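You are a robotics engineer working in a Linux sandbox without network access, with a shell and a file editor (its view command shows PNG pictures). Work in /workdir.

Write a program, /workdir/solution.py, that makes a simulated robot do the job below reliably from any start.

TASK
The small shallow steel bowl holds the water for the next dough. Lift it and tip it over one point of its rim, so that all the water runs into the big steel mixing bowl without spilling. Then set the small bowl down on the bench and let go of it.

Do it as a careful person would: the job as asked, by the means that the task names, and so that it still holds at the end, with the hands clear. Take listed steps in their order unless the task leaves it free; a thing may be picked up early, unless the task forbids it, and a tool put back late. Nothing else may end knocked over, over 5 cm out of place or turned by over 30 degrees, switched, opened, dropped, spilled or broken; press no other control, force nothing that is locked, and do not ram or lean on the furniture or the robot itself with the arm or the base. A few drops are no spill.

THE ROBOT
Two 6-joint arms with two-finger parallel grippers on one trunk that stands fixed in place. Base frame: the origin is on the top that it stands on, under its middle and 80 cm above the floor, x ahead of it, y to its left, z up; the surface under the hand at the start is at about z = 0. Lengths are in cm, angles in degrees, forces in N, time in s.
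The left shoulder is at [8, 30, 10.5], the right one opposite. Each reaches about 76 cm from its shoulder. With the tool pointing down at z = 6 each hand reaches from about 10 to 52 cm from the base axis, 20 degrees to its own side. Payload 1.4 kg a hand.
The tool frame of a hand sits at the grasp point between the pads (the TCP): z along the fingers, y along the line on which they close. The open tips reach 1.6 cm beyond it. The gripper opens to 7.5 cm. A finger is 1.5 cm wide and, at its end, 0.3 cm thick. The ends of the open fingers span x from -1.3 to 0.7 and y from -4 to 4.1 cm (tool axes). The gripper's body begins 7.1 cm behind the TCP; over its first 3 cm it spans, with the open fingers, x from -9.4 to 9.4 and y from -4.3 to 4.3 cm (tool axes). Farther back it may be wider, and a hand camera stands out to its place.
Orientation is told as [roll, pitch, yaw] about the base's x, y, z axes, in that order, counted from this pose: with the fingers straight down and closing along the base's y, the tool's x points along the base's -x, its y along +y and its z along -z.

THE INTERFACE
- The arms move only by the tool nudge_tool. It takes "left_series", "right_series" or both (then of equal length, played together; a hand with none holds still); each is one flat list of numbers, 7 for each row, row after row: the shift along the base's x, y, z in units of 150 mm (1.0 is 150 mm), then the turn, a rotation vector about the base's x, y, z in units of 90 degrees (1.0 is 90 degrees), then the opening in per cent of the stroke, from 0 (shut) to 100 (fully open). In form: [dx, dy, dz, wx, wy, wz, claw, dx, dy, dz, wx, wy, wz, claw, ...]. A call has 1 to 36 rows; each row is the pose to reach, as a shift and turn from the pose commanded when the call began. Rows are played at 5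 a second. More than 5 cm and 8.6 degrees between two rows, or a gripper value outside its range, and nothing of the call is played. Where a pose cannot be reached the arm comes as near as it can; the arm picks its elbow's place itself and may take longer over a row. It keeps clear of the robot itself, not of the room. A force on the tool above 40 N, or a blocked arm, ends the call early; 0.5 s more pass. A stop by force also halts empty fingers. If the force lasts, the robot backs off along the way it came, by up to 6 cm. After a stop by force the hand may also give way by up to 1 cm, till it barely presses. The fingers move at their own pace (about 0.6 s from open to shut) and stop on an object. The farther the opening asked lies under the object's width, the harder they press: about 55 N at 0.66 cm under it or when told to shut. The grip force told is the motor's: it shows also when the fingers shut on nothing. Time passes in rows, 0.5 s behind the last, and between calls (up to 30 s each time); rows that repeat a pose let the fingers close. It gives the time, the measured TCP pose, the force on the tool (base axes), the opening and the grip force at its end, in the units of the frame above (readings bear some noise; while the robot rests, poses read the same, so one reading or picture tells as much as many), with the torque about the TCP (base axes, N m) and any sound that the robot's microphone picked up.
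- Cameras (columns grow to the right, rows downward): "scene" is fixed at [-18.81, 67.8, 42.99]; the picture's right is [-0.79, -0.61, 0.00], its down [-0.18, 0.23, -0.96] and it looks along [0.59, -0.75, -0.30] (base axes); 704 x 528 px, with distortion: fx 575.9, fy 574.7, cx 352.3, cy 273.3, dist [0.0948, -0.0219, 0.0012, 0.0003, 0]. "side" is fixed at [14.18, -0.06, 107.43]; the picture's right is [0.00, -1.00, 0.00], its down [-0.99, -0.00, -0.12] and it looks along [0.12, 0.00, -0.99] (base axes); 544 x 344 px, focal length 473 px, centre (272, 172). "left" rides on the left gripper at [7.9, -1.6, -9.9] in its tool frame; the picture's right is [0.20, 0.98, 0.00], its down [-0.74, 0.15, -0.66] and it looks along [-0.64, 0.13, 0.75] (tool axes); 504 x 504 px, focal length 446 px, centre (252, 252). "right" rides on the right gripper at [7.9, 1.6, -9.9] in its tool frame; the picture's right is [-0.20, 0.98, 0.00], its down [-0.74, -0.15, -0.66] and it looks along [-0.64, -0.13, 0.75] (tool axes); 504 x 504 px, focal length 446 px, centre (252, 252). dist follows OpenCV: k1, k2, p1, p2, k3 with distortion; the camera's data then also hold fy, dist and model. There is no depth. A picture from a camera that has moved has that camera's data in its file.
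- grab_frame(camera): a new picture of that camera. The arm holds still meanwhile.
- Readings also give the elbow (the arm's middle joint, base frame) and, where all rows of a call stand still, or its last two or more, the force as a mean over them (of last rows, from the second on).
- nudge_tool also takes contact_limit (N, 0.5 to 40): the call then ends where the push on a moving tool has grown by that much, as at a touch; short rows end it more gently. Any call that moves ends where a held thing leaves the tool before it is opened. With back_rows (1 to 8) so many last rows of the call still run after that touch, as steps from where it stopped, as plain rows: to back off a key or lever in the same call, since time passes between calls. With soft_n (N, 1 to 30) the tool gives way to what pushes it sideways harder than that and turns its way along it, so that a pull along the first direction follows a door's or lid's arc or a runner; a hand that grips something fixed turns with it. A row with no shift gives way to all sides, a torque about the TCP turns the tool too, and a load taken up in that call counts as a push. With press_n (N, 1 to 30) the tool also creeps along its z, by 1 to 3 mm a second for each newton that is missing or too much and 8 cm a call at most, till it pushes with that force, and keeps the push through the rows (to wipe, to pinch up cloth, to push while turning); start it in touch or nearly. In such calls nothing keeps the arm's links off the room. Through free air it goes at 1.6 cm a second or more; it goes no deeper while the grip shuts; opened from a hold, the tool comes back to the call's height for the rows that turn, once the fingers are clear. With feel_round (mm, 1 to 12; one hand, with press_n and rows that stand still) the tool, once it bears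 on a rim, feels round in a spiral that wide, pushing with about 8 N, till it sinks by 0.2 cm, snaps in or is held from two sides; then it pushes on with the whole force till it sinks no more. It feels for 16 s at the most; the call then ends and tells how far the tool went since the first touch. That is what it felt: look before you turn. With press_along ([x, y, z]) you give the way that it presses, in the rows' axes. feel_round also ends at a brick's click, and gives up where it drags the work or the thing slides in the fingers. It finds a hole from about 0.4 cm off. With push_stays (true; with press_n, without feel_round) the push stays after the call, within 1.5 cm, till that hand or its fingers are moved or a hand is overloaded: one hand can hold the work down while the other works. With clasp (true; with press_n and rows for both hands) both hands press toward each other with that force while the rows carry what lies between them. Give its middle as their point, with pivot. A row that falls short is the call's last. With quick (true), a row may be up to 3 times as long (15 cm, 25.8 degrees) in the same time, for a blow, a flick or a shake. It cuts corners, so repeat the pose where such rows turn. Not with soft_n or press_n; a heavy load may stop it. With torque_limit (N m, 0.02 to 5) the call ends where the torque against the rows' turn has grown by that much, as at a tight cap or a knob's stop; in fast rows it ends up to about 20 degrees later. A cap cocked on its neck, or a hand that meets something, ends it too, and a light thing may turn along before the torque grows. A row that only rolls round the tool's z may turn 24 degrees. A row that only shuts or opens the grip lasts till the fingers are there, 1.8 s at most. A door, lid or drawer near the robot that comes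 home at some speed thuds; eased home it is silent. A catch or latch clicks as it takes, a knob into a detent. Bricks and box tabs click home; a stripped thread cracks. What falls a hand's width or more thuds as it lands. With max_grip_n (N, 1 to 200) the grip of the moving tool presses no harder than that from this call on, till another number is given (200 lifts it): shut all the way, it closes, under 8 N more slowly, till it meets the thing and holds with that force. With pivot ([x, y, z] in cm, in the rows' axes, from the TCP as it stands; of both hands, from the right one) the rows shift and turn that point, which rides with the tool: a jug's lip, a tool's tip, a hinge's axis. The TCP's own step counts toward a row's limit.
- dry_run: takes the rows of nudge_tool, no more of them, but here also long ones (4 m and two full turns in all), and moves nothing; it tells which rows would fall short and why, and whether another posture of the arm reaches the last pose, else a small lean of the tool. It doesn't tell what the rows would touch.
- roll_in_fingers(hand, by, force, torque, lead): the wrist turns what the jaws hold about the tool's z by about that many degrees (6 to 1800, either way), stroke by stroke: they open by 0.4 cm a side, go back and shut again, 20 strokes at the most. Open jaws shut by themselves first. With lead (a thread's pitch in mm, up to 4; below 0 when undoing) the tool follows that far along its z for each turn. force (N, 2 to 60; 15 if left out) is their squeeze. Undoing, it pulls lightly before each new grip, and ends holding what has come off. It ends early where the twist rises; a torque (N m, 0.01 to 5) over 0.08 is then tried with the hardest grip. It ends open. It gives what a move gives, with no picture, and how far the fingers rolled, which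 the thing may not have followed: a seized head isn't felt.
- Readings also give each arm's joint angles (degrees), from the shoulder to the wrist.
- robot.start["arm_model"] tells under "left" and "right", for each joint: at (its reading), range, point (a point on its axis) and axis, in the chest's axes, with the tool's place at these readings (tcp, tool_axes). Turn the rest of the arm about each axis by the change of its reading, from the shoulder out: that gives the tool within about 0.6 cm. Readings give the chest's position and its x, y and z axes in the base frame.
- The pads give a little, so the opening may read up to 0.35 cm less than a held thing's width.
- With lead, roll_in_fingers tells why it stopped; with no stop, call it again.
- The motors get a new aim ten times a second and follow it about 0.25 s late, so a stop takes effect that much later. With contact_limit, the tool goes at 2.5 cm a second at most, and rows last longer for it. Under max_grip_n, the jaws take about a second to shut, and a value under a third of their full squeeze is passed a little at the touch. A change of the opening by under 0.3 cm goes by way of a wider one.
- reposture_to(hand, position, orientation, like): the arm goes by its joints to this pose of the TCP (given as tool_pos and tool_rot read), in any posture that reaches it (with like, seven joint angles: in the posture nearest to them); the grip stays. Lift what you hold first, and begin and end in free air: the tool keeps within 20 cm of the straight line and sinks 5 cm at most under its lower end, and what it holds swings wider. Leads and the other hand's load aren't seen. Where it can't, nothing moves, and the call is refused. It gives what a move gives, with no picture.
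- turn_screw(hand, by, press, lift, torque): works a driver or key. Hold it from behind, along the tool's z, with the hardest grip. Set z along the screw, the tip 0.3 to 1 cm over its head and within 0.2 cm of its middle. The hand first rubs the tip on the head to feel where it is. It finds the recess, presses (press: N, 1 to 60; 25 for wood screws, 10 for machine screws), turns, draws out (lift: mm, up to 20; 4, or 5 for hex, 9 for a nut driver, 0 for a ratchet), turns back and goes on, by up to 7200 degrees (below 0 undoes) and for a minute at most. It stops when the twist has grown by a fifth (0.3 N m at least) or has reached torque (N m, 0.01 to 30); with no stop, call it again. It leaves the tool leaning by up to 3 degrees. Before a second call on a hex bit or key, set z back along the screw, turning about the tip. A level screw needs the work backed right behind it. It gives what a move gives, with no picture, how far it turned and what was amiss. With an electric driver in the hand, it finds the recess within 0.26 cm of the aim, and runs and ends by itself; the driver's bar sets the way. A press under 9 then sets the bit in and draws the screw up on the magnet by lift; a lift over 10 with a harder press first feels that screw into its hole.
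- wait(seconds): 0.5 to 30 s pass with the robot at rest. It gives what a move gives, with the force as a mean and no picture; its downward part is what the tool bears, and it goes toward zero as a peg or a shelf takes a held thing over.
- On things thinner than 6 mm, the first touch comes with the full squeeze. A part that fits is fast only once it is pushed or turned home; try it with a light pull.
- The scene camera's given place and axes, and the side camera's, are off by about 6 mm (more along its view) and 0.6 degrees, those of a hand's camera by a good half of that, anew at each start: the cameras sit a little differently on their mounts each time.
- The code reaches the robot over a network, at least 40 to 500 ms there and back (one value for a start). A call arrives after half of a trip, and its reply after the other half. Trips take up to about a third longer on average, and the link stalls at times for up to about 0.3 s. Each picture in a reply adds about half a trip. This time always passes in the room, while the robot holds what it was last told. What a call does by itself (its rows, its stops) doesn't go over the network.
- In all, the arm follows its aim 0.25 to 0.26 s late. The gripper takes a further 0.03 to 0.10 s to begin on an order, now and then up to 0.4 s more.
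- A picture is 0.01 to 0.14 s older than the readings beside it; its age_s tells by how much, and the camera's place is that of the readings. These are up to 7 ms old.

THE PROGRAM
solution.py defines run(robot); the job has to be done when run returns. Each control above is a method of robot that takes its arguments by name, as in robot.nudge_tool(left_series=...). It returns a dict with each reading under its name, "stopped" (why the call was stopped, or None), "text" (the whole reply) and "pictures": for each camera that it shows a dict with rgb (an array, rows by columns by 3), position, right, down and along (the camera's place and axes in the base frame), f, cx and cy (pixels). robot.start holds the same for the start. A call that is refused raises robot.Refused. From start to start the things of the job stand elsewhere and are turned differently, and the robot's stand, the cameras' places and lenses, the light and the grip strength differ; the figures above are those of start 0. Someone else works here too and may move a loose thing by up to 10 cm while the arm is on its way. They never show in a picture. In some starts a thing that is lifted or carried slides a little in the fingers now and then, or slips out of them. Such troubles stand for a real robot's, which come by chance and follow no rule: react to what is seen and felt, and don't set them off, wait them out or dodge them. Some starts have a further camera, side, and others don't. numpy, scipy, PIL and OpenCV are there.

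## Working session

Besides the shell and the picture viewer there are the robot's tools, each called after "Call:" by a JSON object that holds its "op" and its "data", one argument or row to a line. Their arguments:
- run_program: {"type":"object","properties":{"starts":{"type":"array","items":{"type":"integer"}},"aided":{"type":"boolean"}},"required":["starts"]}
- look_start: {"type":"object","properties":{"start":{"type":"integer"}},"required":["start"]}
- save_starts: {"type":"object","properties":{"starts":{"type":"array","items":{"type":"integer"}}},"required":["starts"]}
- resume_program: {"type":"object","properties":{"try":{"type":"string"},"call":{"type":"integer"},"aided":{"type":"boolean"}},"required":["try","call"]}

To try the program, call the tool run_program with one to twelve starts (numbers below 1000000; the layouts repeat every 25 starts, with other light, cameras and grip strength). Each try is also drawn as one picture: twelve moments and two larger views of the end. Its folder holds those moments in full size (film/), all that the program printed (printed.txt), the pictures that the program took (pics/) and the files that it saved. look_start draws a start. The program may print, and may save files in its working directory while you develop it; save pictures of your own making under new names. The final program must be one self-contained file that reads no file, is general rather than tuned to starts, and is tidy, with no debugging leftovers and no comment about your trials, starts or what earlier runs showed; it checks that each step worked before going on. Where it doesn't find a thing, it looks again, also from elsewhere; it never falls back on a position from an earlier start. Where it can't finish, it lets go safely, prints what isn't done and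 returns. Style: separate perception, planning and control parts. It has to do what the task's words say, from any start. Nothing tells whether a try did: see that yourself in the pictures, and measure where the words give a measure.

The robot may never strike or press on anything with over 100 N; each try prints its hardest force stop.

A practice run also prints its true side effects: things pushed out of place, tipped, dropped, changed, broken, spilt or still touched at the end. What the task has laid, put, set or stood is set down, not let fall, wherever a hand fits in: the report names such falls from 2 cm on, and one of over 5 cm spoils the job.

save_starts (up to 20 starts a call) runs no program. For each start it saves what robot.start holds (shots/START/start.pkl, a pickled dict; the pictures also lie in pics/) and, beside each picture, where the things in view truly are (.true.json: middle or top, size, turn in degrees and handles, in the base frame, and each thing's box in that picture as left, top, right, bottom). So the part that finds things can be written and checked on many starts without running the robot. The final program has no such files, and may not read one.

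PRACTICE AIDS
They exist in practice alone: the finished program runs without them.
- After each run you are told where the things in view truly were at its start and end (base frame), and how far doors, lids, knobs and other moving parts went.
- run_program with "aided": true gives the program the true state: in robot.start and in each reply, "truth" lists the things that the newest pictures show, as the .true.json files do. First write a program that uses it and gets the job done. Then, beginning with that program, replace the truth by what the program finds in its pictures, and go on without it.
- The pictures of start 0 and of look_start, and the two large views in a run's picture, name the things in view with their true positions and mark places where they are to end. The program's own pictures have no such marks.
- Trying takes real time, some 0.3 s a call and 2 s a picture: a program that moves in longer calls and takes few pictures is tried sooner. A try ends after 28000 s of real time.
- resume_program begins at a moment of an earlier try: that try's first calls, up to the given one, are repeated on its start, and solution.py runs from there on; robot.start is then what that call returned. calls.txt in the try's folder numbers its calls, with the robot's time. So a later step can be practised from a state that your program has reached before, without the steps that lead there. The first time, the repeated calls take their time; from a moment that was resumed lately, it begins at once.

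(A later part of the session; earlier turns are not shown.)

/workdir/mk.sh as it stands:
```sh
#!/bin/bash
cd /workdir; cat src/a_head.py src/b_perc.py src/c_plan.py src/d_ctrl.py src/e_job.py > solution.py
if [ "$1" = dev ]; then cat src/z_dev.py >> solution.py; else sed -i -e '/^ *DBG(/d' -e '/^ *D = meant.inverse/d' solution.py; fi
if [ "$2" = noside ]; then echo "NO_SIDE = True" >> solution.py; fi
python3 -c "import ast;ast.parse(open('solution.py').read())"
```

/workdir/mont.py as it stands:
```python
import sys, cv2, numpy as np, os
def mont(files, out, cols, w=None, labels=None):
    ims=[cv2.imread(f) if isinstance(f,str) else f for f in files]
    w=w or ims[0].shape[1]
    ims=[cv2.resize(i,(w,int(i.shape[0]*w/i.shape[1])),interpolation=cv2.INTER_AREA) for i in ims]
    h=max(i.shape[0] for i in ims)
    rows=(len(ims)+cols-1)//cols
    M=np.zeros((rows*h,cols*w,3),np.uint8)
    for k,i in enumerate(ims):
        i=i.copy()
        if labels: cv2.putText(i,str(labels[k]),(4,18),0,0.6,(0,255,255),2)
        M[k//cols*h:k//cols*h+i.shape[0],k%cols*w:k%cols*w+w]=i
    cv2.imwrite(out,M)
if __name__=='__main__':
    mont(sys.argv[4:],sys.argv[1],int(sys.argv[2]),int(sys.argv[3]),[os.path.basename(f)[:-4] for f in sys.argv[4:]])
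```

```bash
cd /workdir; ./mk.sh dev noside; cat sm.py endv.py; ls runs
```

```text
import sys,re
# compact summary of dev runs
for run in sys.argv[1:]:
    print('==',run);tr={};out=[];gap='';t=''
    for l in open(run+'/dbg.txt'):
        l=l.rstrip()
        m=re.match(r'\s+\[(\d+) t(\d+)\].*gap ([\d.-]+) F (\[.*?\]) ?(.*)',l)
        if m:
            t,gap=m.group(2),m.group(3)
            if m.group(5).strip(): out.append('\n !%s %s\n'%(m.group(1),m.group(5)[:110]))
            continue
        m=re.match(r"\s+\[(\d+) pic \w+\] (.*)",l)
        if m:
            tr=dict((a,(b,c)) for a,b,c in eval(m.group(2) or '[]'));idx=m.group(1)
            for k in tr:
                if k in globals().setdefault('prev'+run,{}) and k=='steel' and max(abs(x-y) for x,y in zip(tr[k][0],globals()['prev'+run][k][0]))>0.6: out.append('\n MOVED big %s\n'%(tr[k],))
                globals()['prev'+run][k]=tr[k]
            continue
        m=re.match(r'\s+held ([\d.]+) shift \[(.*?)\] rot \[(.*?)\]',l)
        if m:
            s=[float(x) for x in m.group(2).split()];r=[float(x) for x in m.group(3).split()]
            out.append('[#%s t%s g%s s%s dn%.1f pv%.0f sg%.0f T%s]'%(idx,t,gap,m.group(1),-s[2],r[0],r[1],tr.get('small',('','?'))[1]));continue
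        m=re.match(r'\s+(near|standing small bowl|standing mixing bowl|under|survey \w+ \w+) .*\] ([\d.]+)( \[.*)?$',l)
        if m:
            c=re.search(r'\[(.*?)\]',l).group(1).split()
            k='steel' if ('mixing' in l or 'under' in l) else 'small'
            e=''
            if k in tr and m.group(1)!='near': e='(%.1f,%.1f)'%(float(c[0])-tr[k][0][0],float(c[1])-tr[k][0][1])
            out.append('%s:%s%s'%(''.join(w[:3] for w in m.group(1).split()[:3]),m.group(2),e));continue
        m=re.match(r'\s+Grip\(side=(-?\d), lean=(\d+)',l)
        if m: out.append('G(%s,%s)'%m.groups());continue
        if re.match(r'\s+(off|Pour|mount)',l): continue
        out.append('\n '+l.strip()[:150]+' @%s\n'%t)
    print(' '.join(out))
import sys,glob,cv2,numpy as np,os
from mont import mont
# end-of-run check: last overhead picture, and the last hand picture of the standing bowl
ims=[];lab=[]
for run in sys.argv[1:]:
    side=sorted(glob.glob(run+'/pics/*_side.png'));left=sorted(glob.glob(run+'/pics/*_left.png'))
    a=cv2.imread(side[-1])[20:260,90:400];a=cv2.resize(a,(651,504),interpolation=cv2.INTER_CUBIC)
    im=np.hstack([a,cv2.imread(left[-1])])
    im=(255*(im/255.)**0.75).astype(np.uint8)
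    ims.append(im);lab.append(os.path.basename(run))
mont(ims,'v/a.png',2,950,labels=lab)
003_start5
004_start5
005_start0
005_start12
005_start4
005_start7
006_start0
007_start0
007_start12
007_start2
007_start5
007_start7
007_start9
008_start0
008_start4
008_start7
009_start1
009_start10
009_start19
009_start2
009_start3
009_start5
009_start6
009_start8
010_start11
010_start12
010_start19
010_start3
010_start7
010_start9
011_start11
011_start13
011_start14
011_start15
011_start17
011_start18
011_start19
011_start20
011_start21
011_start22
011_start23
011_start24
012_start11
012_start15
012_start19
012_start25
012_start26
012_start27
012_start28
012_start29
012_start30
012_start31
012_start32
012_start33
```

Call:
{"op": "run_program", "data": {
  "starts": [15,11,19,26,27,31,34,35,36,37,38,39],
  "aided": true
}}

```text
start 15: the program ran to its end; ended at 108 s after 48 calls; force stops 0; side effects: none; picture: runs/013_start15/film.png
truly, at the start (base frame, cm): small steel bowl middle [29.7, 16.9, 2.1], turned 134.0 degrees; steel mixing bowl middle [27.0, -14.2, 6.3], turned -93.0 degrees; open bag of flour middle [53.0, -43.0, 9.4], turned -98.0 degrees; sunflower oil bottle middle [59.0, 35.0, 13.7], turned -80.0 degrees; sponge middle [21.0, -37.0, 1.6]; lid middle [59.0, 35.0, 26.8], turned -80.0 degrees; bread bags box middle [41.0, 62.0, 12.0], turned -94.0 degrees; dial middle [19.0, 55.0, 4.8], turned to 0.0 degrees (shut 0.0, open 355.0); kitchen timer middle [19.0, 55.0, 1.7], turned -90.0 degrees
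truly, at the end (base frame, cm): small steel bowl middle [30.0, 16.9, 2.1], turned 128.0 degrees; steel mixing bowl middle [27.0, -14.2, 6.3], turned -93.0 degrees; sponge middle [21.0, -37.0, 1.6]; lid middle [59.0, 35.0, 26.8], turned -80.0 degrees; open bag of flour middle [53.0, -43.0, 9.4], turned -98.0 degrees; sunflower oil bottle middle [59.0, 35.0, 13.7], turned -80.0 degrees; bread bags box middle [41.0, 62.0, 12.0], turned -94.0 degrees; dial middle [19.0, 55.0, 4.8], turned to 0.0 degrees (shut 0.0, open 355.0); kitchen timer middle [19.0, 55.0, 1.7], turned -90.0 degrees
truly, parts that move: dial turns from 0 (shut) to 355 (open) degrees: 0 at the start, 0 to 0 on the way, 0 at the end
Done: poured, set down and let go.

start 11: the program ran to its end; ended at 108 s after 45 calls; force stops 0; side effects: none; picture: runs/013_start11/film.png
truly, at the start (base frame, cm): small steel bowl middle [25.6, 31.3, 2.1], turned 126.0 degrees; steel mixing bowl middle [36.8, -7.7, 6.3], turned 53.0 degrees; open bag of flour middle [53.0, -43.0, 9.4], turned -98.0 degrees; sunflower oil bottle middle [59.0, 35.0, 13.7], turned -80.0 degrees; sponge middle [21.0, -37.0, 1.6]; lid middle [59.0, 35.0, 26.8], turned -80.0 degrees; dial middle [19.0, 55.0, 4.8], turned to 0.0 degrees (shut 0.0, open 355.0); kitchen timer middle [19.0, 55.0, 1.7], turned -90.0 degrees
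truly, at the end (base frame, cm): small steel bowl middle [25.8, 31.6, 2.1], turned 123.0 degrees; steel mixing bowl middle [36.8, -7.7, 6.3], turned 53.0 degrees; sponge middle [21.0, -37.0, 1.6]; open bag of flour middle [53.0, -43.0, 9.4], turned -98.0 degrees; lid middle [59.0, 35.0, 26.8], turned -80.0 degrees; sunflower oil bottle middle [59.0, 35.0, 13.7], turned -80.0 degrees; bread bags box middle [41.0, 62.0, 12.0], turned -94.0 degrees; dial middle [19.0, 55.0, 4.8], turned to 0.0 degrees (shut 0.0, open 355.0); kitchen timer middle [19.0, 55.0, 1.7], turned -90.0 degrees
truly, parts that move: dial turns from 0 (shut) to 355 (open) degrees: 0 at the start, 0 to 0 on the way, 0 at the end
Done: poured, set down and let go.

start 19: the program ran to its end; ended at 98 s after 44 calls; force stops 0; side effects: none; picture: runs/013_start19/film.png
truly, at the start (base frame, cm): small steel bowl middle [24.0, 41.6, 2.1], turned -148.0 degrees; steel mixing bowl middle [26.6, 0.0, 6.3], turned -62.0 degrees; dial middle [19.0, 65.0, 4.8], turned to 0.0 degrees (shut 0.0, open 355.0); kitchen timer middle [19.0, 65.0, 1.7], turned -90.0 degrees; open bag of flour middle [53.0, -33.0, 9.4], turned -98.0 degrees; sponge middle [21.0, -27.0, 1.6]; bread bags box middle [41.0, 72.0, 12.0], turned -94.0 degrees; sunflower oil bottle middle [59.0, 45.0, 13.7], turned -80.0 degrees
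truly, at the end (base frame, cm): small steel bowl middle [24.0, 42.1, 2.1], turned -151.0 degrees; steel mixing bowl middle [26.6, 0.0, 6.3], turned -63.0 degrees; open bag of flour middle [53.0, -33.0, 9.4], turned -98.0 degrees; sponge middle [21.0, -27.0, 1.6]; lid middle [59.0, 45.0, 26.8], turned -80.0 degrees; sunflower oil bottle middle [59.0, 45.0, 13.7], turned -80.0 degrees
truly, parts that move: dial turns from 0 (shut) to 355 (open) degrees: 0 at the start, 0 to 0 on the way, 0 at the end
Done: poured, set down and let go.

start 26: the program ran to its end; ended at 106 s after 44 calls; force stops 0; side effects: none; picture: runs/013_start26/film.png
truly, at the start (base frame, cm): small steel bowl middle [38.3, 33.4, 2.1], turned 146.0 degrees; steel mixing bowl middle [22.6, 1.0, 6.3], turned -72.0 degrees; open bag of flour middle [53.0, -33.0, 9.4], turned -98.0 degrees; sponge middle [21.0, -27.0, 1.6]; sunflower oil bottle middle [59.0, 45.0, 13.7], turned -80.0 degrees; dial middle [19.0, 65.0, 4.8], turned to 0.0 degrees (shut 0.0, open 355.0); bread bags box middle [41.0, 72.0, 12.0], turned -94.0 degrees; kitchen timer middle [19.0, 65.0, 1.7], turned -90.0 degrees
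truly, at the end (base frame, cm): small steel bowl middle [38.6, 33.3, 2.1], turned 144.0 degrees; steel mixing bowl middle [22.6, 1.0, 6.3], turned -72.0 degrees; open bag of flour middle [53.0, -33.0, 9.4], turned -98.0 degrees; sponge middle [21.0, -27.0, 1.6]; sunflower oil bottle middle [59.0, 45.0, 13.7], turned -80.0 degrees
truly, parts that move: dial turns from 0 (shut) to 355 (open) degrees: 0 at the start, 0 to 0 on the way, 0 at the end
Done: poured, set down and let go.

start 27: the program ran to its end; ended at 94 s after 44 calls; force stops 0; side effects: none; picture: runs/013_start27/film.png
truly, at the start (base frame, cm): small steel bowl middle [20.3, 18.5, 2.1], turned -14.0 degrees; steel mixing bowl middle [31.0, -15.2, 6.3], turned 160.0 degrees; sunflower oil bottle middle [59.0, 30.0, 13.7], turned -80.0 degrees; open bag of flour middle [53.0, -48.0, 9.4], turned -98.0 degrees; lid middle [59.0, 30.0, 26.8], turned -80.0 degrees; sponge middle [21.0, -42.0, 1.6]; bread bags box middle [41.0, 57.0, 12.0], turned -94.0 degrees; dial middle [19.0, 50.0, 4.8], turned to 0.0 degrees (shut 0.0, open 355.0); kitchen timer middle [19.0, 50.0, 1.7], turned -90.0 degrees
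truly, at the end (base frame, cm): small steel bowl middle [20.5, 18.2, 2.1], turned -16.0 degrees; steel mixing bowl middle [31.0, -15.2, 6.3], turned 160.0 degrees; sponge middle [21.0, -42.0, 1.6]; lid middle [59.0, 30.0, 26.8], turned -80.0 degrees; open bag of flour middle [53.0, -48.0, 9.4], turned -98.0 degrees; sunflower oil bottle middle [59.0, 30.0, 13.7], turned -80.0 degrees; bread bags box middle [41.0, 57.0, 12.0], turned -94.0 degrees; dial middle [19.0, 50.0, 4.8], turned to 0.0 degrees (shut 0.0, open 355.0); kitchen timer middle [19.0, 50.0, 1.7], turned -90.0 degrees
truly, parts that move: dial turns from 0 (shut) to 355 (open) degrees: 0 at the start, 0 to 0 on the way, 0 at the end
Done: poured, set down and let go.

start 31: the program ran to its end; ended at 115 s after 46 calls; force stops 0; side effects: none; picture: runs/013_start31/film.png
truly, at the start (base frame, cm): small steel bowl middle [27.4, 21.5, 2.1], turned -115.0 degrees; steel mixing bowl middle [22.4, -5.9, 6.3], turned -97.0 degrees; open bag of flour middle [53.0, -43.0, 9.4], turned -98.0 degrees; sunflower oil bottle middle [59.0, 35.0, 13.7], turned -80.0 degrees; sponge middle [21.0, -37.0, 1.6]; bread bags box middle [41.0, 62.0, 12.0], turned -94.0 degrees; dial middle [19.0, 55.0, 4.8], turned to 0.0 degrees (shut 0.0, open 355.0)
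truly, at the end (base frame, cm): small steel bowl middle [27.4, 21.3, 2.1], turned -116.0 degrees; steel mixing bowl middle [22.4, -5.9, 6.3], turned -97.0 degrees; sponge middle [21.0, -37.0, 1.6]; open bag of flour middle [53.0, -43.0, 9.4], turned -98.0 degrees; sunflower oil bottle middle [59.0, 35.0, 13.7], turned -80.0 degrees; bread bags box middle [41.0, 62.0, 12.0], turned -94.0 degrees; dial middle [19.0, 55.0, 4.8], turned to 0.0 degrees (shut 0.0, open 355.0)
truly, parts that move: dial turns from 0 (shut) to 355 (open) degrees: 0 at the start, 0 to 0 on the way, 0 at the end
Done: poured, set down and let go.

start 34: the program ran to its end; ended at 93 s after 42 calls; force stops 0; side effects: none; picture: runs/013_start34/film.png
truly, at the start (base frame, cm): small steel bowl middle [23.3, 35.4, 2.1], turned 131.0 degrees; steel mixing bowl middle [35.8, 2.5, 6.3], turned -57.0 degrees; open bag of flour middle [53.0, -33.0, 9.4], turned -98.0 degrees; sponge middle [21.0, -27.0, 1.6]; sunflower oil bottle middle [59.0, 45.0, 13.7], turned -80.0 degrees; lid middle [59.0, 45.0, 26.8], turned -80.0 degrees
truly, at the end (base frame, cm): small steel bowl middle [23.2, 35.9, 2.1], turned 134.0 degrees; steel mixing bowl middle [35.8, 2.5, 6.3], turned -57.0 degrees; open bag of flour middle [53.0, -33.0, 9.4], turned -98.0 degrees; sponge middle [21.0, -27.0, 1.6]; lid middle [59.0, 45.0, 26.8], turned -80.0 degrees; sunflower oil bottle middle [59.0, 45.0, 13.7], turned -80.0 degrees
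Done: poured, set down and let go.

start 35: the program ran to its end; ended at 142 s after 60 calls; force stops 0; side effects: none; picture: runs/013_start35/film.png
truly, at the start (base frame, cm): small steel bowl middle [21.2, 34.9, 2.1], turned -177.0 degrees; steel mixing bowl middle [22.9, -2.8, 6.3], turned -103.0 degrees; open bag of flour middle [53.0, -33.0, 9.4], turned -98.0 degrees; sponge middle [21.0, -27.0, 1.6]; sunflower oil bottle middle [59.0, 45.0, 13.7], turned -80.0 degrees; lid middle [59.0, 45.0, 26.8], turned -80.0 degrees; bread bags box middle [41.0, 72.0, 12.0], turned -94.0 degrees
truly, at the end (base frame, cm): small steel bowl middle [26.5, 37.2, 2.1], turned 161.0 degrees; steel mixing bowl middle [22.9, -2.8, 6.3], turned -103.0 degrees; open bag of flour middle [53.0, -33.0, 9.4], turned -98.0 degrees; sponge middle [21.0, -27.0, 1.6]; lid middle [59.0, 45.0, 26.8], turned -80.0 degrees; sunflower oil bottle middle [59.0, 45.0, 13.7], turned -80.0 degrees
truly, parts that move: dial turns from 0 (shut) to 355 (open) degrees: 0 at the start, 0 to 0 on the way, 0 at the end
Trouble: the left arm was stopped (stopped in row 12 (left hand): the held thing left the tool; the commanded pose is now the measured one).
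Done: poured, set down and let go.

start 36: the program ran to its end; ended at 99 s after 44 calls; force stops 0; side effects: none; picture: runs/013_start36/film.png
truly, at the start (base frame, cm): small steel bowl middle [25.6, 31.3, 2.1], turned 126.0 degrees; steel mixing bowl middle [36.8, -7.7, 6.3], turned 53.0 degrees; open bag of flour middle [53.0, -43.0, 9.4], turned -98.0 degrees; sunflower oil bottle middle [59.0, 35.0, 13.7], turned -80.0 degrees; sponge middle [21.0, -37.0, 1.6]; lid middle [59.0, 35.0, 26.8], turned -80.0 degrees; bread bags box middle [41.0, 62.0, 12.0], turned -94.0 degrees; dial middle [19.0, 55.0, 4.8], turned to 0.0 degrees (shut 0.0, open 355.0)
truly, at the end (base frame, cm): small steel bowl middle [25.9, 31.7, 2.1], turned 117.0 degrees; steel mixing bowl middle [36.8, -7.7, 6.3], turned 53.0 degrees; sponge middle [21.0, -37.0, 1.6]; open bag of flour middle [53.0, -43.0, 9.4], turned -98.0 degrees; lid middle [59.0, 35.0, 26.8], turned -80.0 degrees; sunflower oil bottle middle [59.0, 35.0, 13.7], turned -80.0 degrees; bread bags box middle [41.0, 62.0, 12.0], turned -94.0 degrees; dial middle [19.0, 55.0, 4.8], turned to 0.0 degrees (shut 0.0, open 355.0)
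truly, parts that move: dial turns from 0 (shut) to 355 (open) degrees: 0 at the start, 0 to 0 on the way, 0 at the end
Done: poured, set down and let go.

start 37: the program ran to its end; ended at 114 s after 46 calls; force stops 0; side effects: none; picture: runs/013_start37/film.png
truly, at the start (base frame, cm): small steel bowl middle [38.0, 34.4, 2.1], turned 136.0 degrees; steel mixing bowl middle [21.1, -2.7, 6.3], turned 172.0 degrees; open bag of flour middle [53.0, -33.0, 9.4], turned -98.0 degrees; sponge middle [21.0, -27.0, 1.6]; sunflower oil bottle middle [59.0, 45.0, 13.7], turned -80.0 degrees
truly, at the end (base frame, cm): small steel bowl middle [38.4, 34.7, 2.1], turned 139.0 degrees; steel mixing bowl middle [21.1, -2.7, 6.3], turned 172.0 degrees; open bag of flour middle [53.0, -33.0, 9.4], turned -98.0 degrees; sponge middle [21.0, -27.0, 1.6]; sunflower oil bottle middle [59.0, 45.0, 13.7], turned -80.0 degrees
truly, parts that move: dial turns from 0 (shut) to 355 (open) degrees: 0 at the start, 0 to 0 on the way, 0 at the end
Done: poured, set down and let go.

start 38: the program ran to its end; ended at 85 s after 42 calls; force stops 0; side effects: none; picture: runs/013_start38/film.png
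truly, at the start (base frame, cm): small steel bowl middle [36.9, 30.9, 2.1], turned -165.0 degrees; steel mixing bowl middle [31.1, -3.5, 6.3], turned -3.0 degrees; open bag of flour middle [53.0, -43.0, 9.4], turned -98.0 degrees; sunflower oil bottle middle [59.0, 35.0, 13.7], turned -80.0 degrees; sponge middle [21.0, -37.0, 1.6]; lid middle [59.0, 35.0, 26.8], turned -80.0 degrees; bread bags box middle [41.0, 62.0, 12.0], turned -94.0 degrees
truly, at the end (base frame, cm): small steel bowl middle [37.3, 30.8, 2.1], turned -167.0 degrees; steel mixing bowl middle [31.1, -3.5, 6.3], turned -3.0 degrees; sponge middle [21.0, -37.0, 1.6]; lid middle [59.0, 35.0, 26.8], turned -80.0 degrees; open bag of flour middle [53.0, -43.0, 9.4], turned -98.0 degrees; sunflower oil bottle middle [59.0, 35.0, 13.7], turned -80.0 degrees; bread bags box middle [41.0, 62.0, 12.0], turned -94.0 degrees
Done: poured, set down and let go.

start 39: the program ran to its end; ended at 90 s after 42 calls; force stops 0; side effects: none; picture: runs/013_start39/film.png
truly, at the start (base frame, cm): small steel bowl middle [29.6, 23.0, 2.1], turned 170.0 degrees; steel mixing bowl middle [30.7, -10.2, 6.3], turned -65.0 degrees; sunflower oil bottle middle [54.0, 35.0, 13.7], turned -80.0 degrees; open bag of flour middle [48.0, -43.0, 9.4], turned -98.0 degrees; lid middle [54.0, 35.0, 26.8], turned -80.0 degrees; sponge middle [16.0, -37.0, 1.6]; bread bags box middle [36.0, 62.0, 12.0], turned -94.0 degrees; dial middle [14.0, 55.0, 4.8], turned to 0.0 degrees (shut 0.0, open 355.0); kitchen timer middle [14.0, 55.0, 1.7], turned -90.0 degrees
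truly, at the end (base frame, cm): small steel bowl middle [29.8, 23.1, 2.1], turned 174.0 degrees; steel mixing bowl middle [30.7, -10.2, 6.3], turned -65.0 degrees; lid middle [54.0, 35.0, 26.8], turned -80.0 degrees; open bag of flour middle [48.0, -43.0, 9.4], turned -98.0 degrees; sponge middle [16.0, -37.0, 1.6]; sunflower oil bottle middle [54.0, 35.0, 13.7], turned -80.0 degrees; bread bags box middle [36.0, 62.0, 12.0], turned -94.0 degrees
truly, parts that move: dial turns from 0 (shut) to 355 (open) degrees: 0 at the start, 0 to 0 on the way, 0 at the end
Done: poured, set down and let go.
```

```bash
cd /workdir; python3 sm.py runs/013_* | cut -c1-900; python3 endv.py runs/013_start15 runs/013_start11 runs/013_start19 runs/013_start26 runs/013_start35 runs/013_start36
```

```text
== runs/013_start11
surscemix:0.30(0.5,-5.8) stamixbow:1.00(-0.0,0.7) surscesma:0.89(-0.6,0.0) stasmabow:0.99(0.2,0.7) G(-1,30) stasmabow:0.74(0.0,0.2) nea:0.66 nea:0.53 [#22 t54 g0.32 s0.49 dn-0.1 pv-1 sg1 T1] [#24 t58 g0.32 s0.47 dn-0.2 pv0 sg-0 T1] [#27 t64 g0.32 s0.51 dn-0.1 pv-0 sg0 T4] surscemix:0.36(1.7,-2.7) und:0.22(0.3,0.3) [#32 t77 g0.3 s0.47 dn-0.1 pv-0 sg2 T95] [#35 t87 g0.24 s0.51 dn-0.0 pv2 sg0 T4] [#37 t90 g0.24 s0.55 dn0.0 pv2 sg2 T2] stasmabow:0.80(0.1,0.4) 
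 Done: poured, set down and let go. @107

== runs/013_start15
surscemix:0.41(0.6,1.6) stamixbow:0.57(-0.1,-2.6) stamixbow:0.87(-0.6,-3.0) surscesma:1.00(-1.3,0.7) stasmabow:1.00(-0.7,-1.6) G(-1,30) stasmabow:0.74(0.2,-1.3) nea:0.64 nea:0.53 [#25 t60 g0.47 s0.5 dn-0.2 pv-1 sg1 T1] [#27 t64 g0.44 s0.45 dn-0.1 pv-3 sg1 T3] [#30 t69 g0.41 s0.52 dn-0.1 pv-0 sg2 T1] surscemix:0.27(0.2,2.3) und:0.18(-0.9,-2.6) [#35 t80 g0.38 s0.49 dn-0.0 pv0 sg2 T100] [#38 t89 g0.38 s0.49 dn0.0 pv-1 sg4 T2] [#40 t92 g0.38 s0.54 dn0.0 pv-1 sg4 T0] stasmabow:0.73(-0.4,-1.2) 
 Done: poured, set down and let go. @108

== runs/013_start19
surscemix:0.65(-1.0,-0.0) stamixbow:0.71(-0.6,-1.1) surscesma:1.00(-1.3,0.2) G(-1,30) stasmabow:0.73(-0.6,-0.3) nea:0.64 nea:0.55 nea:0.57 [#21 t45 g0.42 s0.57 dn-0.1 pv0 sg-1 T1] [#23 t49 g0.36 s0.54 dn0.0 pv-1 sg1 T3] [#26 t56 g0.27 s0.49 dn-0.1 pv-0 sg-0 T3] surscemix:0.60(-1.0,-0.0) und:0.17(0.8,-1.1) [#31 t68 g0.26 s0.53 dn0.0 pv-1 sg1 T96] [#34 t78 g0.23 s0.58 dn0.1 pv-1 sg1 T2] [#36 t82 g0.22 s0.56 dn0.4 pv5 sg1 T5] stasmabow:0.74(-0.1,-0.1) 
 Done: poured, set down and let go. @97

== runs/013_start26
surscemix:0.62(-0.4,0.9) stamixbow:0.65(-0.8,-1.2) surscesma:1.00(-0.7,0.9) G(-1,30) stasmabow:0.97(0.7,-0.3) nea:0.67 nea:0.53 nea:0.53 [#21 t50 g0.34 s0.57 dn-0.1 pv-1 sg1 T1] [#23 t54 g0.34 s0.51 dn-0.1 pv-1 sg1 T1] [#26 t60 g0.34 s0.53 dn-0.1 pv-1 sg0 T2] surscemix:0.53(-0.3,0.7) und:0.21(-1.0,-1.2) [#31 t74 g0.32 s0.54 dn-0.1 pv-1 sg1 T97] [#34 t84 g0.32 s0.53 dn-0.1 pv-1 sg1 T1] [#36 t88 g0.32 s0.57 dn-0.1 pv-1 sg1 T0] stasmabow:0.76(0.0,-0.1) 
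 Done: poured, set down and let go. @105

== runs/013_start27
surscemix:0.88(-0.8,0.9) stamixbow:0.91(-0.8,0.3) surscesma:1.00(-0.7,1.8) G(-1,30) stasmabow:0.82(-0.1,1.0) nea:0.68 nea:0.57 nea:0.58 [#21 t46 g0.33 s0.56 dn-0.1 pv-1 sg1 T1] [#23 t49 g0.33 s0.49 dn-0.1 pv-1 sg1 T3] [#26 t54 g0.33 s0.49 dn-0.0 pv-1 sg0 T5] surscemix:0.55(-1.2,1.7) und:0.18(0.8,-0.0) [#31 t66 g0.32 s0.51 dn0.1 pv-1 sg1 T97] [#34 t74 g0.32 s0.46 dn-0.0 pv-1 sg1 T3] [#36 t78 g0.31 s0.47 dn-0.0 pv-1 sg1 T0] stasmabow:0.74(0.2,0.8) 
 Done: poured, set down and let go. @93

== runs/013_start31
surscemix:0.76(-0.8,0.3) stamixbow:0.91(-0.7,-1.4) surscesma:1.00(-0.8,0.3) G(-1,30) stasmabow:0.86(0.4,-0.8) nea:0.62 nea:0.57 nea:0.57 nea:0.59 [#23 t56 g0.41 s0.56 dn0.1 pv-0 sg4 T4] [#25 t60 g0.41 s0.56 dn0.1 pv-0 sg4 T3] [#28 t67 g0.41 s0.53 dn-0.1 pv-0 sg2 T5] surscemix:0.70(-0.7,0.3) und:0.18(-1.2,-1.9) [#33 t80 g0.36 s0.56 dn0.1 pv-1 sg4 T94] [#36 t90 g0.36 s0.54 dn0.1 pv-0 sg4 T2] [#38 t94 g0.36 s0.57 dn-0.1 pv0 sg2 T1] stasmabow:0.76(-0.1,-0.4) 
 Done: poured, set down and let go. @114

== runs/013_start34
surscemix:0.39(-0.4,0.1) stamixbow:0.76(-0.9,-0.4) surscesma:1.00(-0.2,-0.1) G(-1,30) stasmabow:0.80(0.4,0.3) nea:0.72 nea:0.58 [#19 t45 g0.36 s0.52 dn0.0 pv-0 sg1 T1] [#21 t49 g0.36 s0.51 dn-0.0 pv0 sg1 T1] [#24 t54 g0.36 s0.53 dn-0.0 pv-1 sg1 T2] surscemix:0.47(0.4,-0.8) und:0.21(-0.2,-0.3) [#29 t65 g0.33 s0.53 dn-0.0 pv-0 sg1 T99] [#32 t75 g0.24 s0.51 dn-0.0 pv8 sg0 T7] [#34 t78 g0.26 s0.6 dn0.1 pv7 sg2 T1] stasmabow:0.85(0.1,0.0) 
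 Done: poured, set down and let go. @92

== runs/013_start35
surscemix:0.61(-0.9,-0.1) stamixbow:0.76(-0.1,-0.9) surscesma:1.00(-0.7,-0.2) G(-1,30) stasmabow:0.72(-0.4,0.1) nea:0.65 nea:0.56 [#19 t43 g0.47 s0.55 dn-0.1 pv-2 sg1 T1] [#21 t47 g0.42 s0.55 dn-0.1 pv-1 sg0 T1] [#24 t54 g0.31 s0.47 dn-0.0 pv2 sg-0 T3] surscemix:0.61(-0.9,-0.2) und:0.18(0.3,-1.1) [#29 t66 g0.24 s0.52 dn0.2 pv6 sg2 T97] [#32 t76 g0.23 s0.53 dn0.3 pv14 sg1 T7] 
 !33 stopped in row 12 (left hand): the held thing left the tool; the commanded pose is now the measured one ['hear
 
 Trouble: the left arm was stopped (stopped in row 12 (left hand): the held thing left the tool; the commanded pose is now the measured one). @80
 surscemix:0.62(-0.9,-0.1) stamixbow:0.78(-0.1,-0.7) surscesma:1.00(-0.6,-0.2) G(-1,30) stasmabow:0.79(0.0,0.4) nea:0.65 nea:0.56 [#50 t122 g0.4 s0.51 dn-0.1 pv-1 sg1 T1] [#52 t125 g0.4 s0.55 dn-0.1 pv-1 sg1 T0] stasmabow:0.72(-0.1,0.1) 
 Done: poured, set down and let go. @141

== runs/013_start36
surscemix:0.43(4.1,-10.2) stamixbow:0.95(-0.2,0.5) surscesma:0.88(-0.1,-0.3) G(-1,30) stasmabow:0.72(0.2,0.5) nea:0.62 nea:0.52 nea:0.55 [#21 t46 g0.45 s0.53 dn-0.1 pv-1 sg1 T1] [#23 t49 g0.39 s0.45 dn-0.2 pv3 sg0 T4] [#26 t56 g0.39 s0.49 dn-0.2 pv3 sg1 T4] surscemix:0.34(0.0,0.2) und:0.21(0.5,-0.0) [#31 t68 g0.3 s0.49 dn0.1 pv4 sg3 T95] [#34 t78 g0.23 s0.53 dn0.5 pv10 sg1 T7] [#36 t82 g0.23 s0.56 dn0.4 pv10 sg1 T1] stasmabow:0.73(0.3,0.5) 
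 Done: poured, set down and let go. @98

== runs/013_start37
surscemix:0.47(-1.1,0.1) stamixbow:0.43(1.5,0.6) stamixbow:0.71(0.2,0.7) surscesma:1.00(-0.8,-0.4) G(1,30) stasmabow:0.67(-0.2,-0.3) nea:0.55 nea:0.57 [#22 t56 g0.3 s0.48 dn-0.1 pv2 sg1 T1] [#24 t60 g0.3 s0.45 dn-0.1 pv2 sg1 T3] [#27 t67 g0.3 s0.5 dn-0.0 pv1 sg1 T6] surscemix:0.78(-0.8,-0.4) und:0.14(-1.0,1.7) [#32 t80 g0.27 s0.48 dn-0.1 pv2 sg1 T104] [#35 t92 g0.27 s0.27 dn0.0 pv0 sg0 T2] [#36 t92 g0.27 s0.3 dn0.0 pv0 sg0 T2] [#38 t96 g0.27 s0.52 dn-0.1 pv2 sg1 T1] stasmabow:0.67(0.1,-0.5) 
 Done: poured, set down and let go. @113

== runs/013_start38
surscemix:0.69(0.2,1.5) stamixbow:0.93(-0.3,-0.4) surscesma:1.00(-0.2,1.6) G(-1,30) stasmabow:0.95(0.3,-0.1) nea:0.67 nea:0.53 [#19 t39 g0.47 s0.54 dn-0.1 pv-1 sg2 T2] [#21 t42 g0.47 s0.4 dn-0.2 pv-1 sg1 T0] [#24 t47 g0.47 s0.47 dn-0.1 pv-1 sg1 T2] surscemix:0.62(0.2,1.5) und:0.20(0.2,-0.1) [#29 t58 g0.38 s0.44 dn-0.1 pv-2 sg1 T97] [#32 t68 g0.38 s0.39 dn-0.2 pv-0 sg1 T2] [#34 t70 g0.38 s0.54 dn-0.0 pv-1 sg3 T2] stasmabow:0.80(0.2,0.1) 
 Done: poured, set down and let go. @85

== runs/013_start39
surscemix:0.91(-0.2,1.4) stamixbow:0.85(-0.8,-0.5) surscesma:1.00(-0.4,1.4) G(-1,30) stasmabow:0.76(0.0,0.1) nea:0.72 nea:0.58 [#19 t42 g0.42 s0.63 dn-0.0 pv-1 sg1 T2] [#21 t46 g0.42 s0.6 dn0.3 pv-1 sg1 T1] [#24 t51 g0.32 s0.55 dn0.2 pv-1 sg-0 T2] surscemix:0.57(0.0,1.2) und:0.18(0.2,-1.0) [#29 t62 g0.26 s0.6 dn0.4 pv-0 sg1 T97] [#32 t71 g0.26 s0.62 dn0.4 pv0 sg0 T1] [#34 t75 g0.26 s0.64 dn0.4 pv-0 sg1 T1] stasmabow:0.77(0.0,0.2) 
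 Done: poured, set down and let go. @90
```

View /workdir/runs/013_start35/film.png

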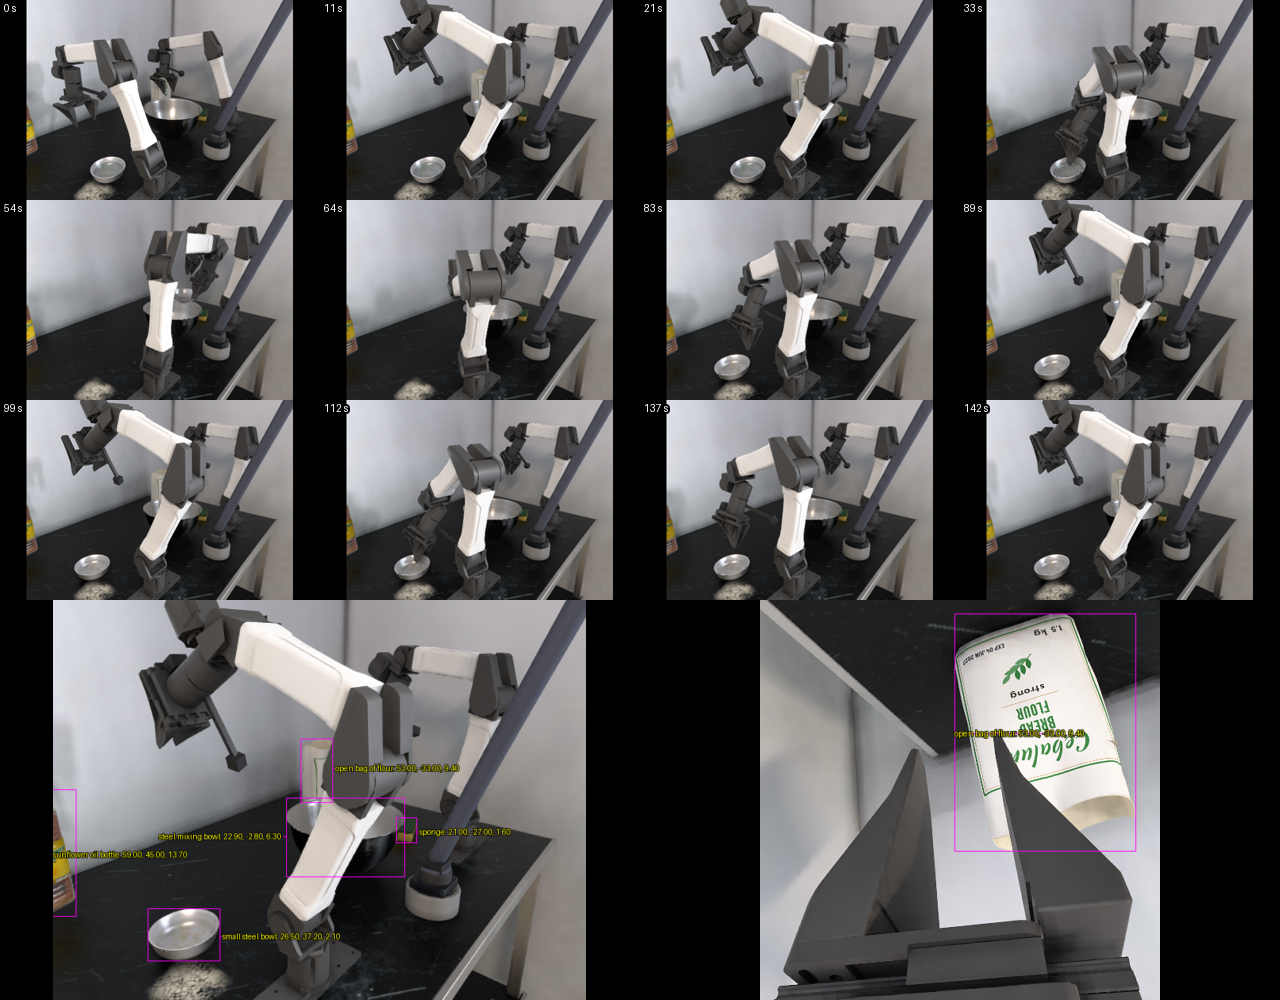

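```bash
cd /workdir; sed -n 28,60p runs/013_start35/dbg.txt | cut -c1-300; cat gf.py; python3 gf.py runs/013_* | cut -c1-300
```

```text
      [18 t43] [23.95, 30.56, 6.13] gap 0.47 F [-2.0, 1.4, -3.0]  
      [19 pic left] [('small', [21.6, 34.8, 4.9], 1), ('steel', [22.9, -2.8, 6.3], 0)]
  held 0.55 shift [0.01 0.   0.14] rot [-1.97  0.79  0.84]
      [20 t47] [30.06, 33.22, 19.87] gap 0.42 F [-0.6, -1.1, -3.5]  
      [21 pic left] [('small', [30.4, 38.0, 18.6], 1), ('steel', [22.9, -2.8, 6.3], 0)]
  held 0.55 shift [0.08 0.   0.07] rot [-1.01  0.48 -0.78]
  Pour(spot=array([23.55, -2.45,  0.  ]), heading=np.float64(-168.84851579171578), swivel=np.float64(30.0), lip_side=np.float64(20.0))
      [23 t54] [13.73, -5.88, 19.91] gap 0.31 F [-0.1, -3.2, 0.9]  
      [24 pic left] [('small', [18.5, -4.9, 18.0], 3), ('steel', [22.9, -2.8, 6.3], 0)]
  held 0.47 shift [0.02 0.   0.04] rot [ 2.09 -0.34  0.44]
      [25 pic scene] [('small', [18.5, -4.9, 18.0], 3), ('steel', [22.9, -2.8, 6.3], 0)]
  survey scene mixing bowl rim [21.97 -2.96 12.77] [-0.  0.  1.] 0.61
      [26 pic left] [('small', [18.5, -4.9, 18.0], 3), ('steel', [22.9, -2.8, 6.3], 0)]
  under rim [23.18 -3.9  13.05] [0.01 0.01 1.  ] 0.18
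      [27 t64] [22.67, -0.47, 24.57] gap 0.24 F [1.1, -0.9, 1.4]  
      [28 t66] [22.67, -0.47, 24.55] gap 0.24 F [0.3, -0.1, -0.7]  
      [29 pic left] [('small', [23.5, -3.1, 19.8], 97), ('steel', [22.9, -2.8, 6.3], 0)]
  held 0.52 shift [ 0.07  0.   -0.19] rot [ 6.26  1.79 -0.13]
      [30 t71] [13.61, -6.0, 20.5] gap 0.24 F [0.2, 3.2, -3.5]  
      [31 t76] [24.95, 32.12, 20.27] gap 0.23 F [-0.1, -1.4, -1.3]  
      [32 pic left] [('small', [27.2, 36.6, 18.6], 7), ('steel', [22.9, -2.8, 6.3], 0)]
  held 0.53 shift [ 0.18  0.   -0.26] rot [13.62  0.93 -1.54]
      [33 t80] [24.19, 30.82, 9.06] gap 0.0 F [-0.4, 0.3, -1.5] stopped in row 12 (left hand): the held thing left the tool; the commanded pose is now the measured one ['heard: thud', 'stopped in row 12 (left hand): the held thing left the tool; the commanded pose is now the measured one']
Trouble: the left arm was stopped (stopped in row 12 (left hand): the held thing left the tool; the commanded pose is now the measured one).
      [34 t83] [24.2, 30.73, 9.12] gap 2.8 F [0.1, 0.5, 0.1]  
      [35 t85] [22.03, 31.81, 10.53] gap 2.8 F [0.4, -0.7, -0.1]  
      [36 t88] [35.83, 30.04, 32.71] gap 2.8 F [-1.4, 0.7, -2.1]  
      [37 pic scene] [('small', [26.3, 37.1, 2.1], 0), ('steel', [22.9, -2.8, 6.3], 0)]
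  survey scene mixing bowl rim [21.95 -2.92 12.78] [-0.  0.  1.] 0.62
      [38 t94] [13.6, 4.9, 26.49] gap 7.49 F [1.1, 0.4, 0.7]  
      [39 pic left] [('small', [26.3, 37.1, 2.1], 0), ('steel', [22.9, -2.8, 6.3], 0)]
  standing mixing bowl rim [22.82 -3.52 13.17] [-0.01  0.03  1.  ] 0.78
      [40 t99] [35.69, 29.92, 32.99] gap 7.49 F [0.5, -0.6, 2.0]  
import sys,pickle
for run in sys.argv[1:]:
    log=pickle.load(open(run+'/log.pkl','rb'))
    print('==',run)
    out=[]
    for i,(name,kw,o,last) in enumerate(log):
        if 'left_finger_gap' in o and name!='grab_frame' and o['left_finger_gap']<2.5:
            out.append('#%d t%.0f g%.2f f%.0f'%(i+1,o['time'],o['left_finger_gap'],o['left_grip_force']))
    print(' | '.join(out))
== runs/013_start11
#20 t51 g0.33 f57 | #21 t54 g0.32 f57 | #23 t58 g0.32 f57 | #26 t64 g0.32 f57 | #30 t75 g0.30 f57 | #31 t77 g0.30 f57 | #33 t82 g0.30 f57 | #34 t87 g0.24 f57 | #36 t90 g0.24 f57 | #38 t94 g0.24 f57
== runs/013_start15
#23 t58 g0.47 f52 | #24 t60 g0.47 f52 | #26 t64 g0.44 f53 | #29 t69 g0.41 f53 | #33 t79 g0.38 f53 | #34 t80 g0.38 f53 | #36 t85 g0.38 f53 | #37 t89 g0.38 f52 | #39 t92 g0.38 f53 | #41 t96 g0.38 f53
== runs/013_start19
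#19 t42 g0.42 f58 | #20 t45 g0.42 f58 | #22 t49 g0.36 f53 | #25 t56 g0.27 f49 | #29 t66 g0.24 f48 | #30 t68 g0.26 f47 | #32 t73 g0.26 f48 | #33 t78 g0.23 f46 | #35 t82 g0.22 f46 | #37 t85 g0.22 f46
== runs/013_start26
#19 t47 g0.34 f52 | #20 t50 g0.34 f51 | #22 t54 g0.34 f51 | #25 t60 g0.34 f51 | #29 t71 g0.32 f50 | #30 t74 g0.32 f50 | #32 t80 g0.32 f49 | #33 t84 g0.32 f50 | #35 t88 g0.32 f49 | #37 t92 g0.32 f49
== runs/013_start27
#19 t43 g0.35 f57 | #20 t46 g0.33 f57 | #22 t49 g0.33 f57 | #25 t54 g0.33 f57 | #29 t64 g0.32 f57 | #30 t66 g0.32 f57 | #32 t71 g0.32 f57 | #33 t74 g0.32 f57 | #35 t78 g0.31 f57 | #37 t81 g0.31 f57
== runs/013_start31
#21 t53 g0.41 f56 | #22 t56 g0.41 f56 | #24 t60 g0.41 f56 | #27 t67 g0.41 f56 | #31 t78 g0.36 f54 | #32 t80 g0.36 f54 | #34 t86 g0.36 f54 | #35 t90 g0.36 f54 | #37 t94 g0.36 f54 | #39 t98 g0.36 f54
== runs/013_start34
#17 t43 g0.36 f54 | #18 t45 g0.36 f54 | #20 t49 g0.36 f54 | #23 t54 g0.36 f54 | #27 t64 g0.33 f54 | #28 t65 g0.33 f54 | #30 t71 g0.28 f54 | #31 t75 g0.24 f54 | #33 t78 g0.26 f54 | #35 t81 g0.26 f54
== runs/013_start35
#17 t40 g0.47 f50 | #18 t43 g0.47 f50 | #20 t47 g0.42 f50 | #23 t54 g0.31 f50 | #27 t64 g0.24 f50 | #28 t66 g0.24 f50 | #30 t71 g0.24 f50 | #31 t76 g0.23 f50 | #33 t80 g0.00 f39 | #48 t120 g0.40 f50 | #49 t122 g0.40 f50 | #51 t125 g0.40 f50 | #53 t128 g0.40 f50
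== runs/013_start36
#19 t43 g0.45 f54 | #20 t46 g0.45 f55 | #22 t49 g0.39 f50 | #25 t56 g0.39 f50 | #29 t66 g0.30 f43 | #30 t68 g0.30 f44 | #32 t73 g0.30 f44 | #33 t78 g0.23 f40 | #35 t82 g0.23 f40 | #37 t85 g0.23 f40
== runs/013_start37
#20 t54 g0.30 f51 | #21 t56 g0.30 f51 | #23 t60 g0.30 f51 | #26 t67 g0.30 f50 | #30 t78 g0.27 f51 | #31 t80 g0.27 f51 | #33 t86 g0.27 f51 | #34 t92 g0.27 f51 | #37 t96 g0.27 f51 | #39 t100 g0.27 f51
== runs/013_start38
#17 t37 g0.47 f51 | #18 t39 g0.47 f51 | #20 t42 g0.47 f51 | #23 t47 g0.47 f51 | #27 t56 g0.38 f49 | #28 t58 g0.38 f50 | #30 t64 g0.38 f50 | #31 t68 g0.38 f50 | #33 t70 g0.38 f50 | #35 t74 g0.38 f50
== runs/013_start39
#17 t39 g0.42 f56 | #18 t42 g0.42 f56 | #20 t46 g0.42 f56 | #23 t51 g0.32 f57 | #27 t60 g0.26 f56 | #28 t62 g0.26 f56 | #30 t67 g0.26 f57 | #31 t71 g0.26 f56 | #33 t75 g0.26 f56 | #35 t78 g0.26 f56
```

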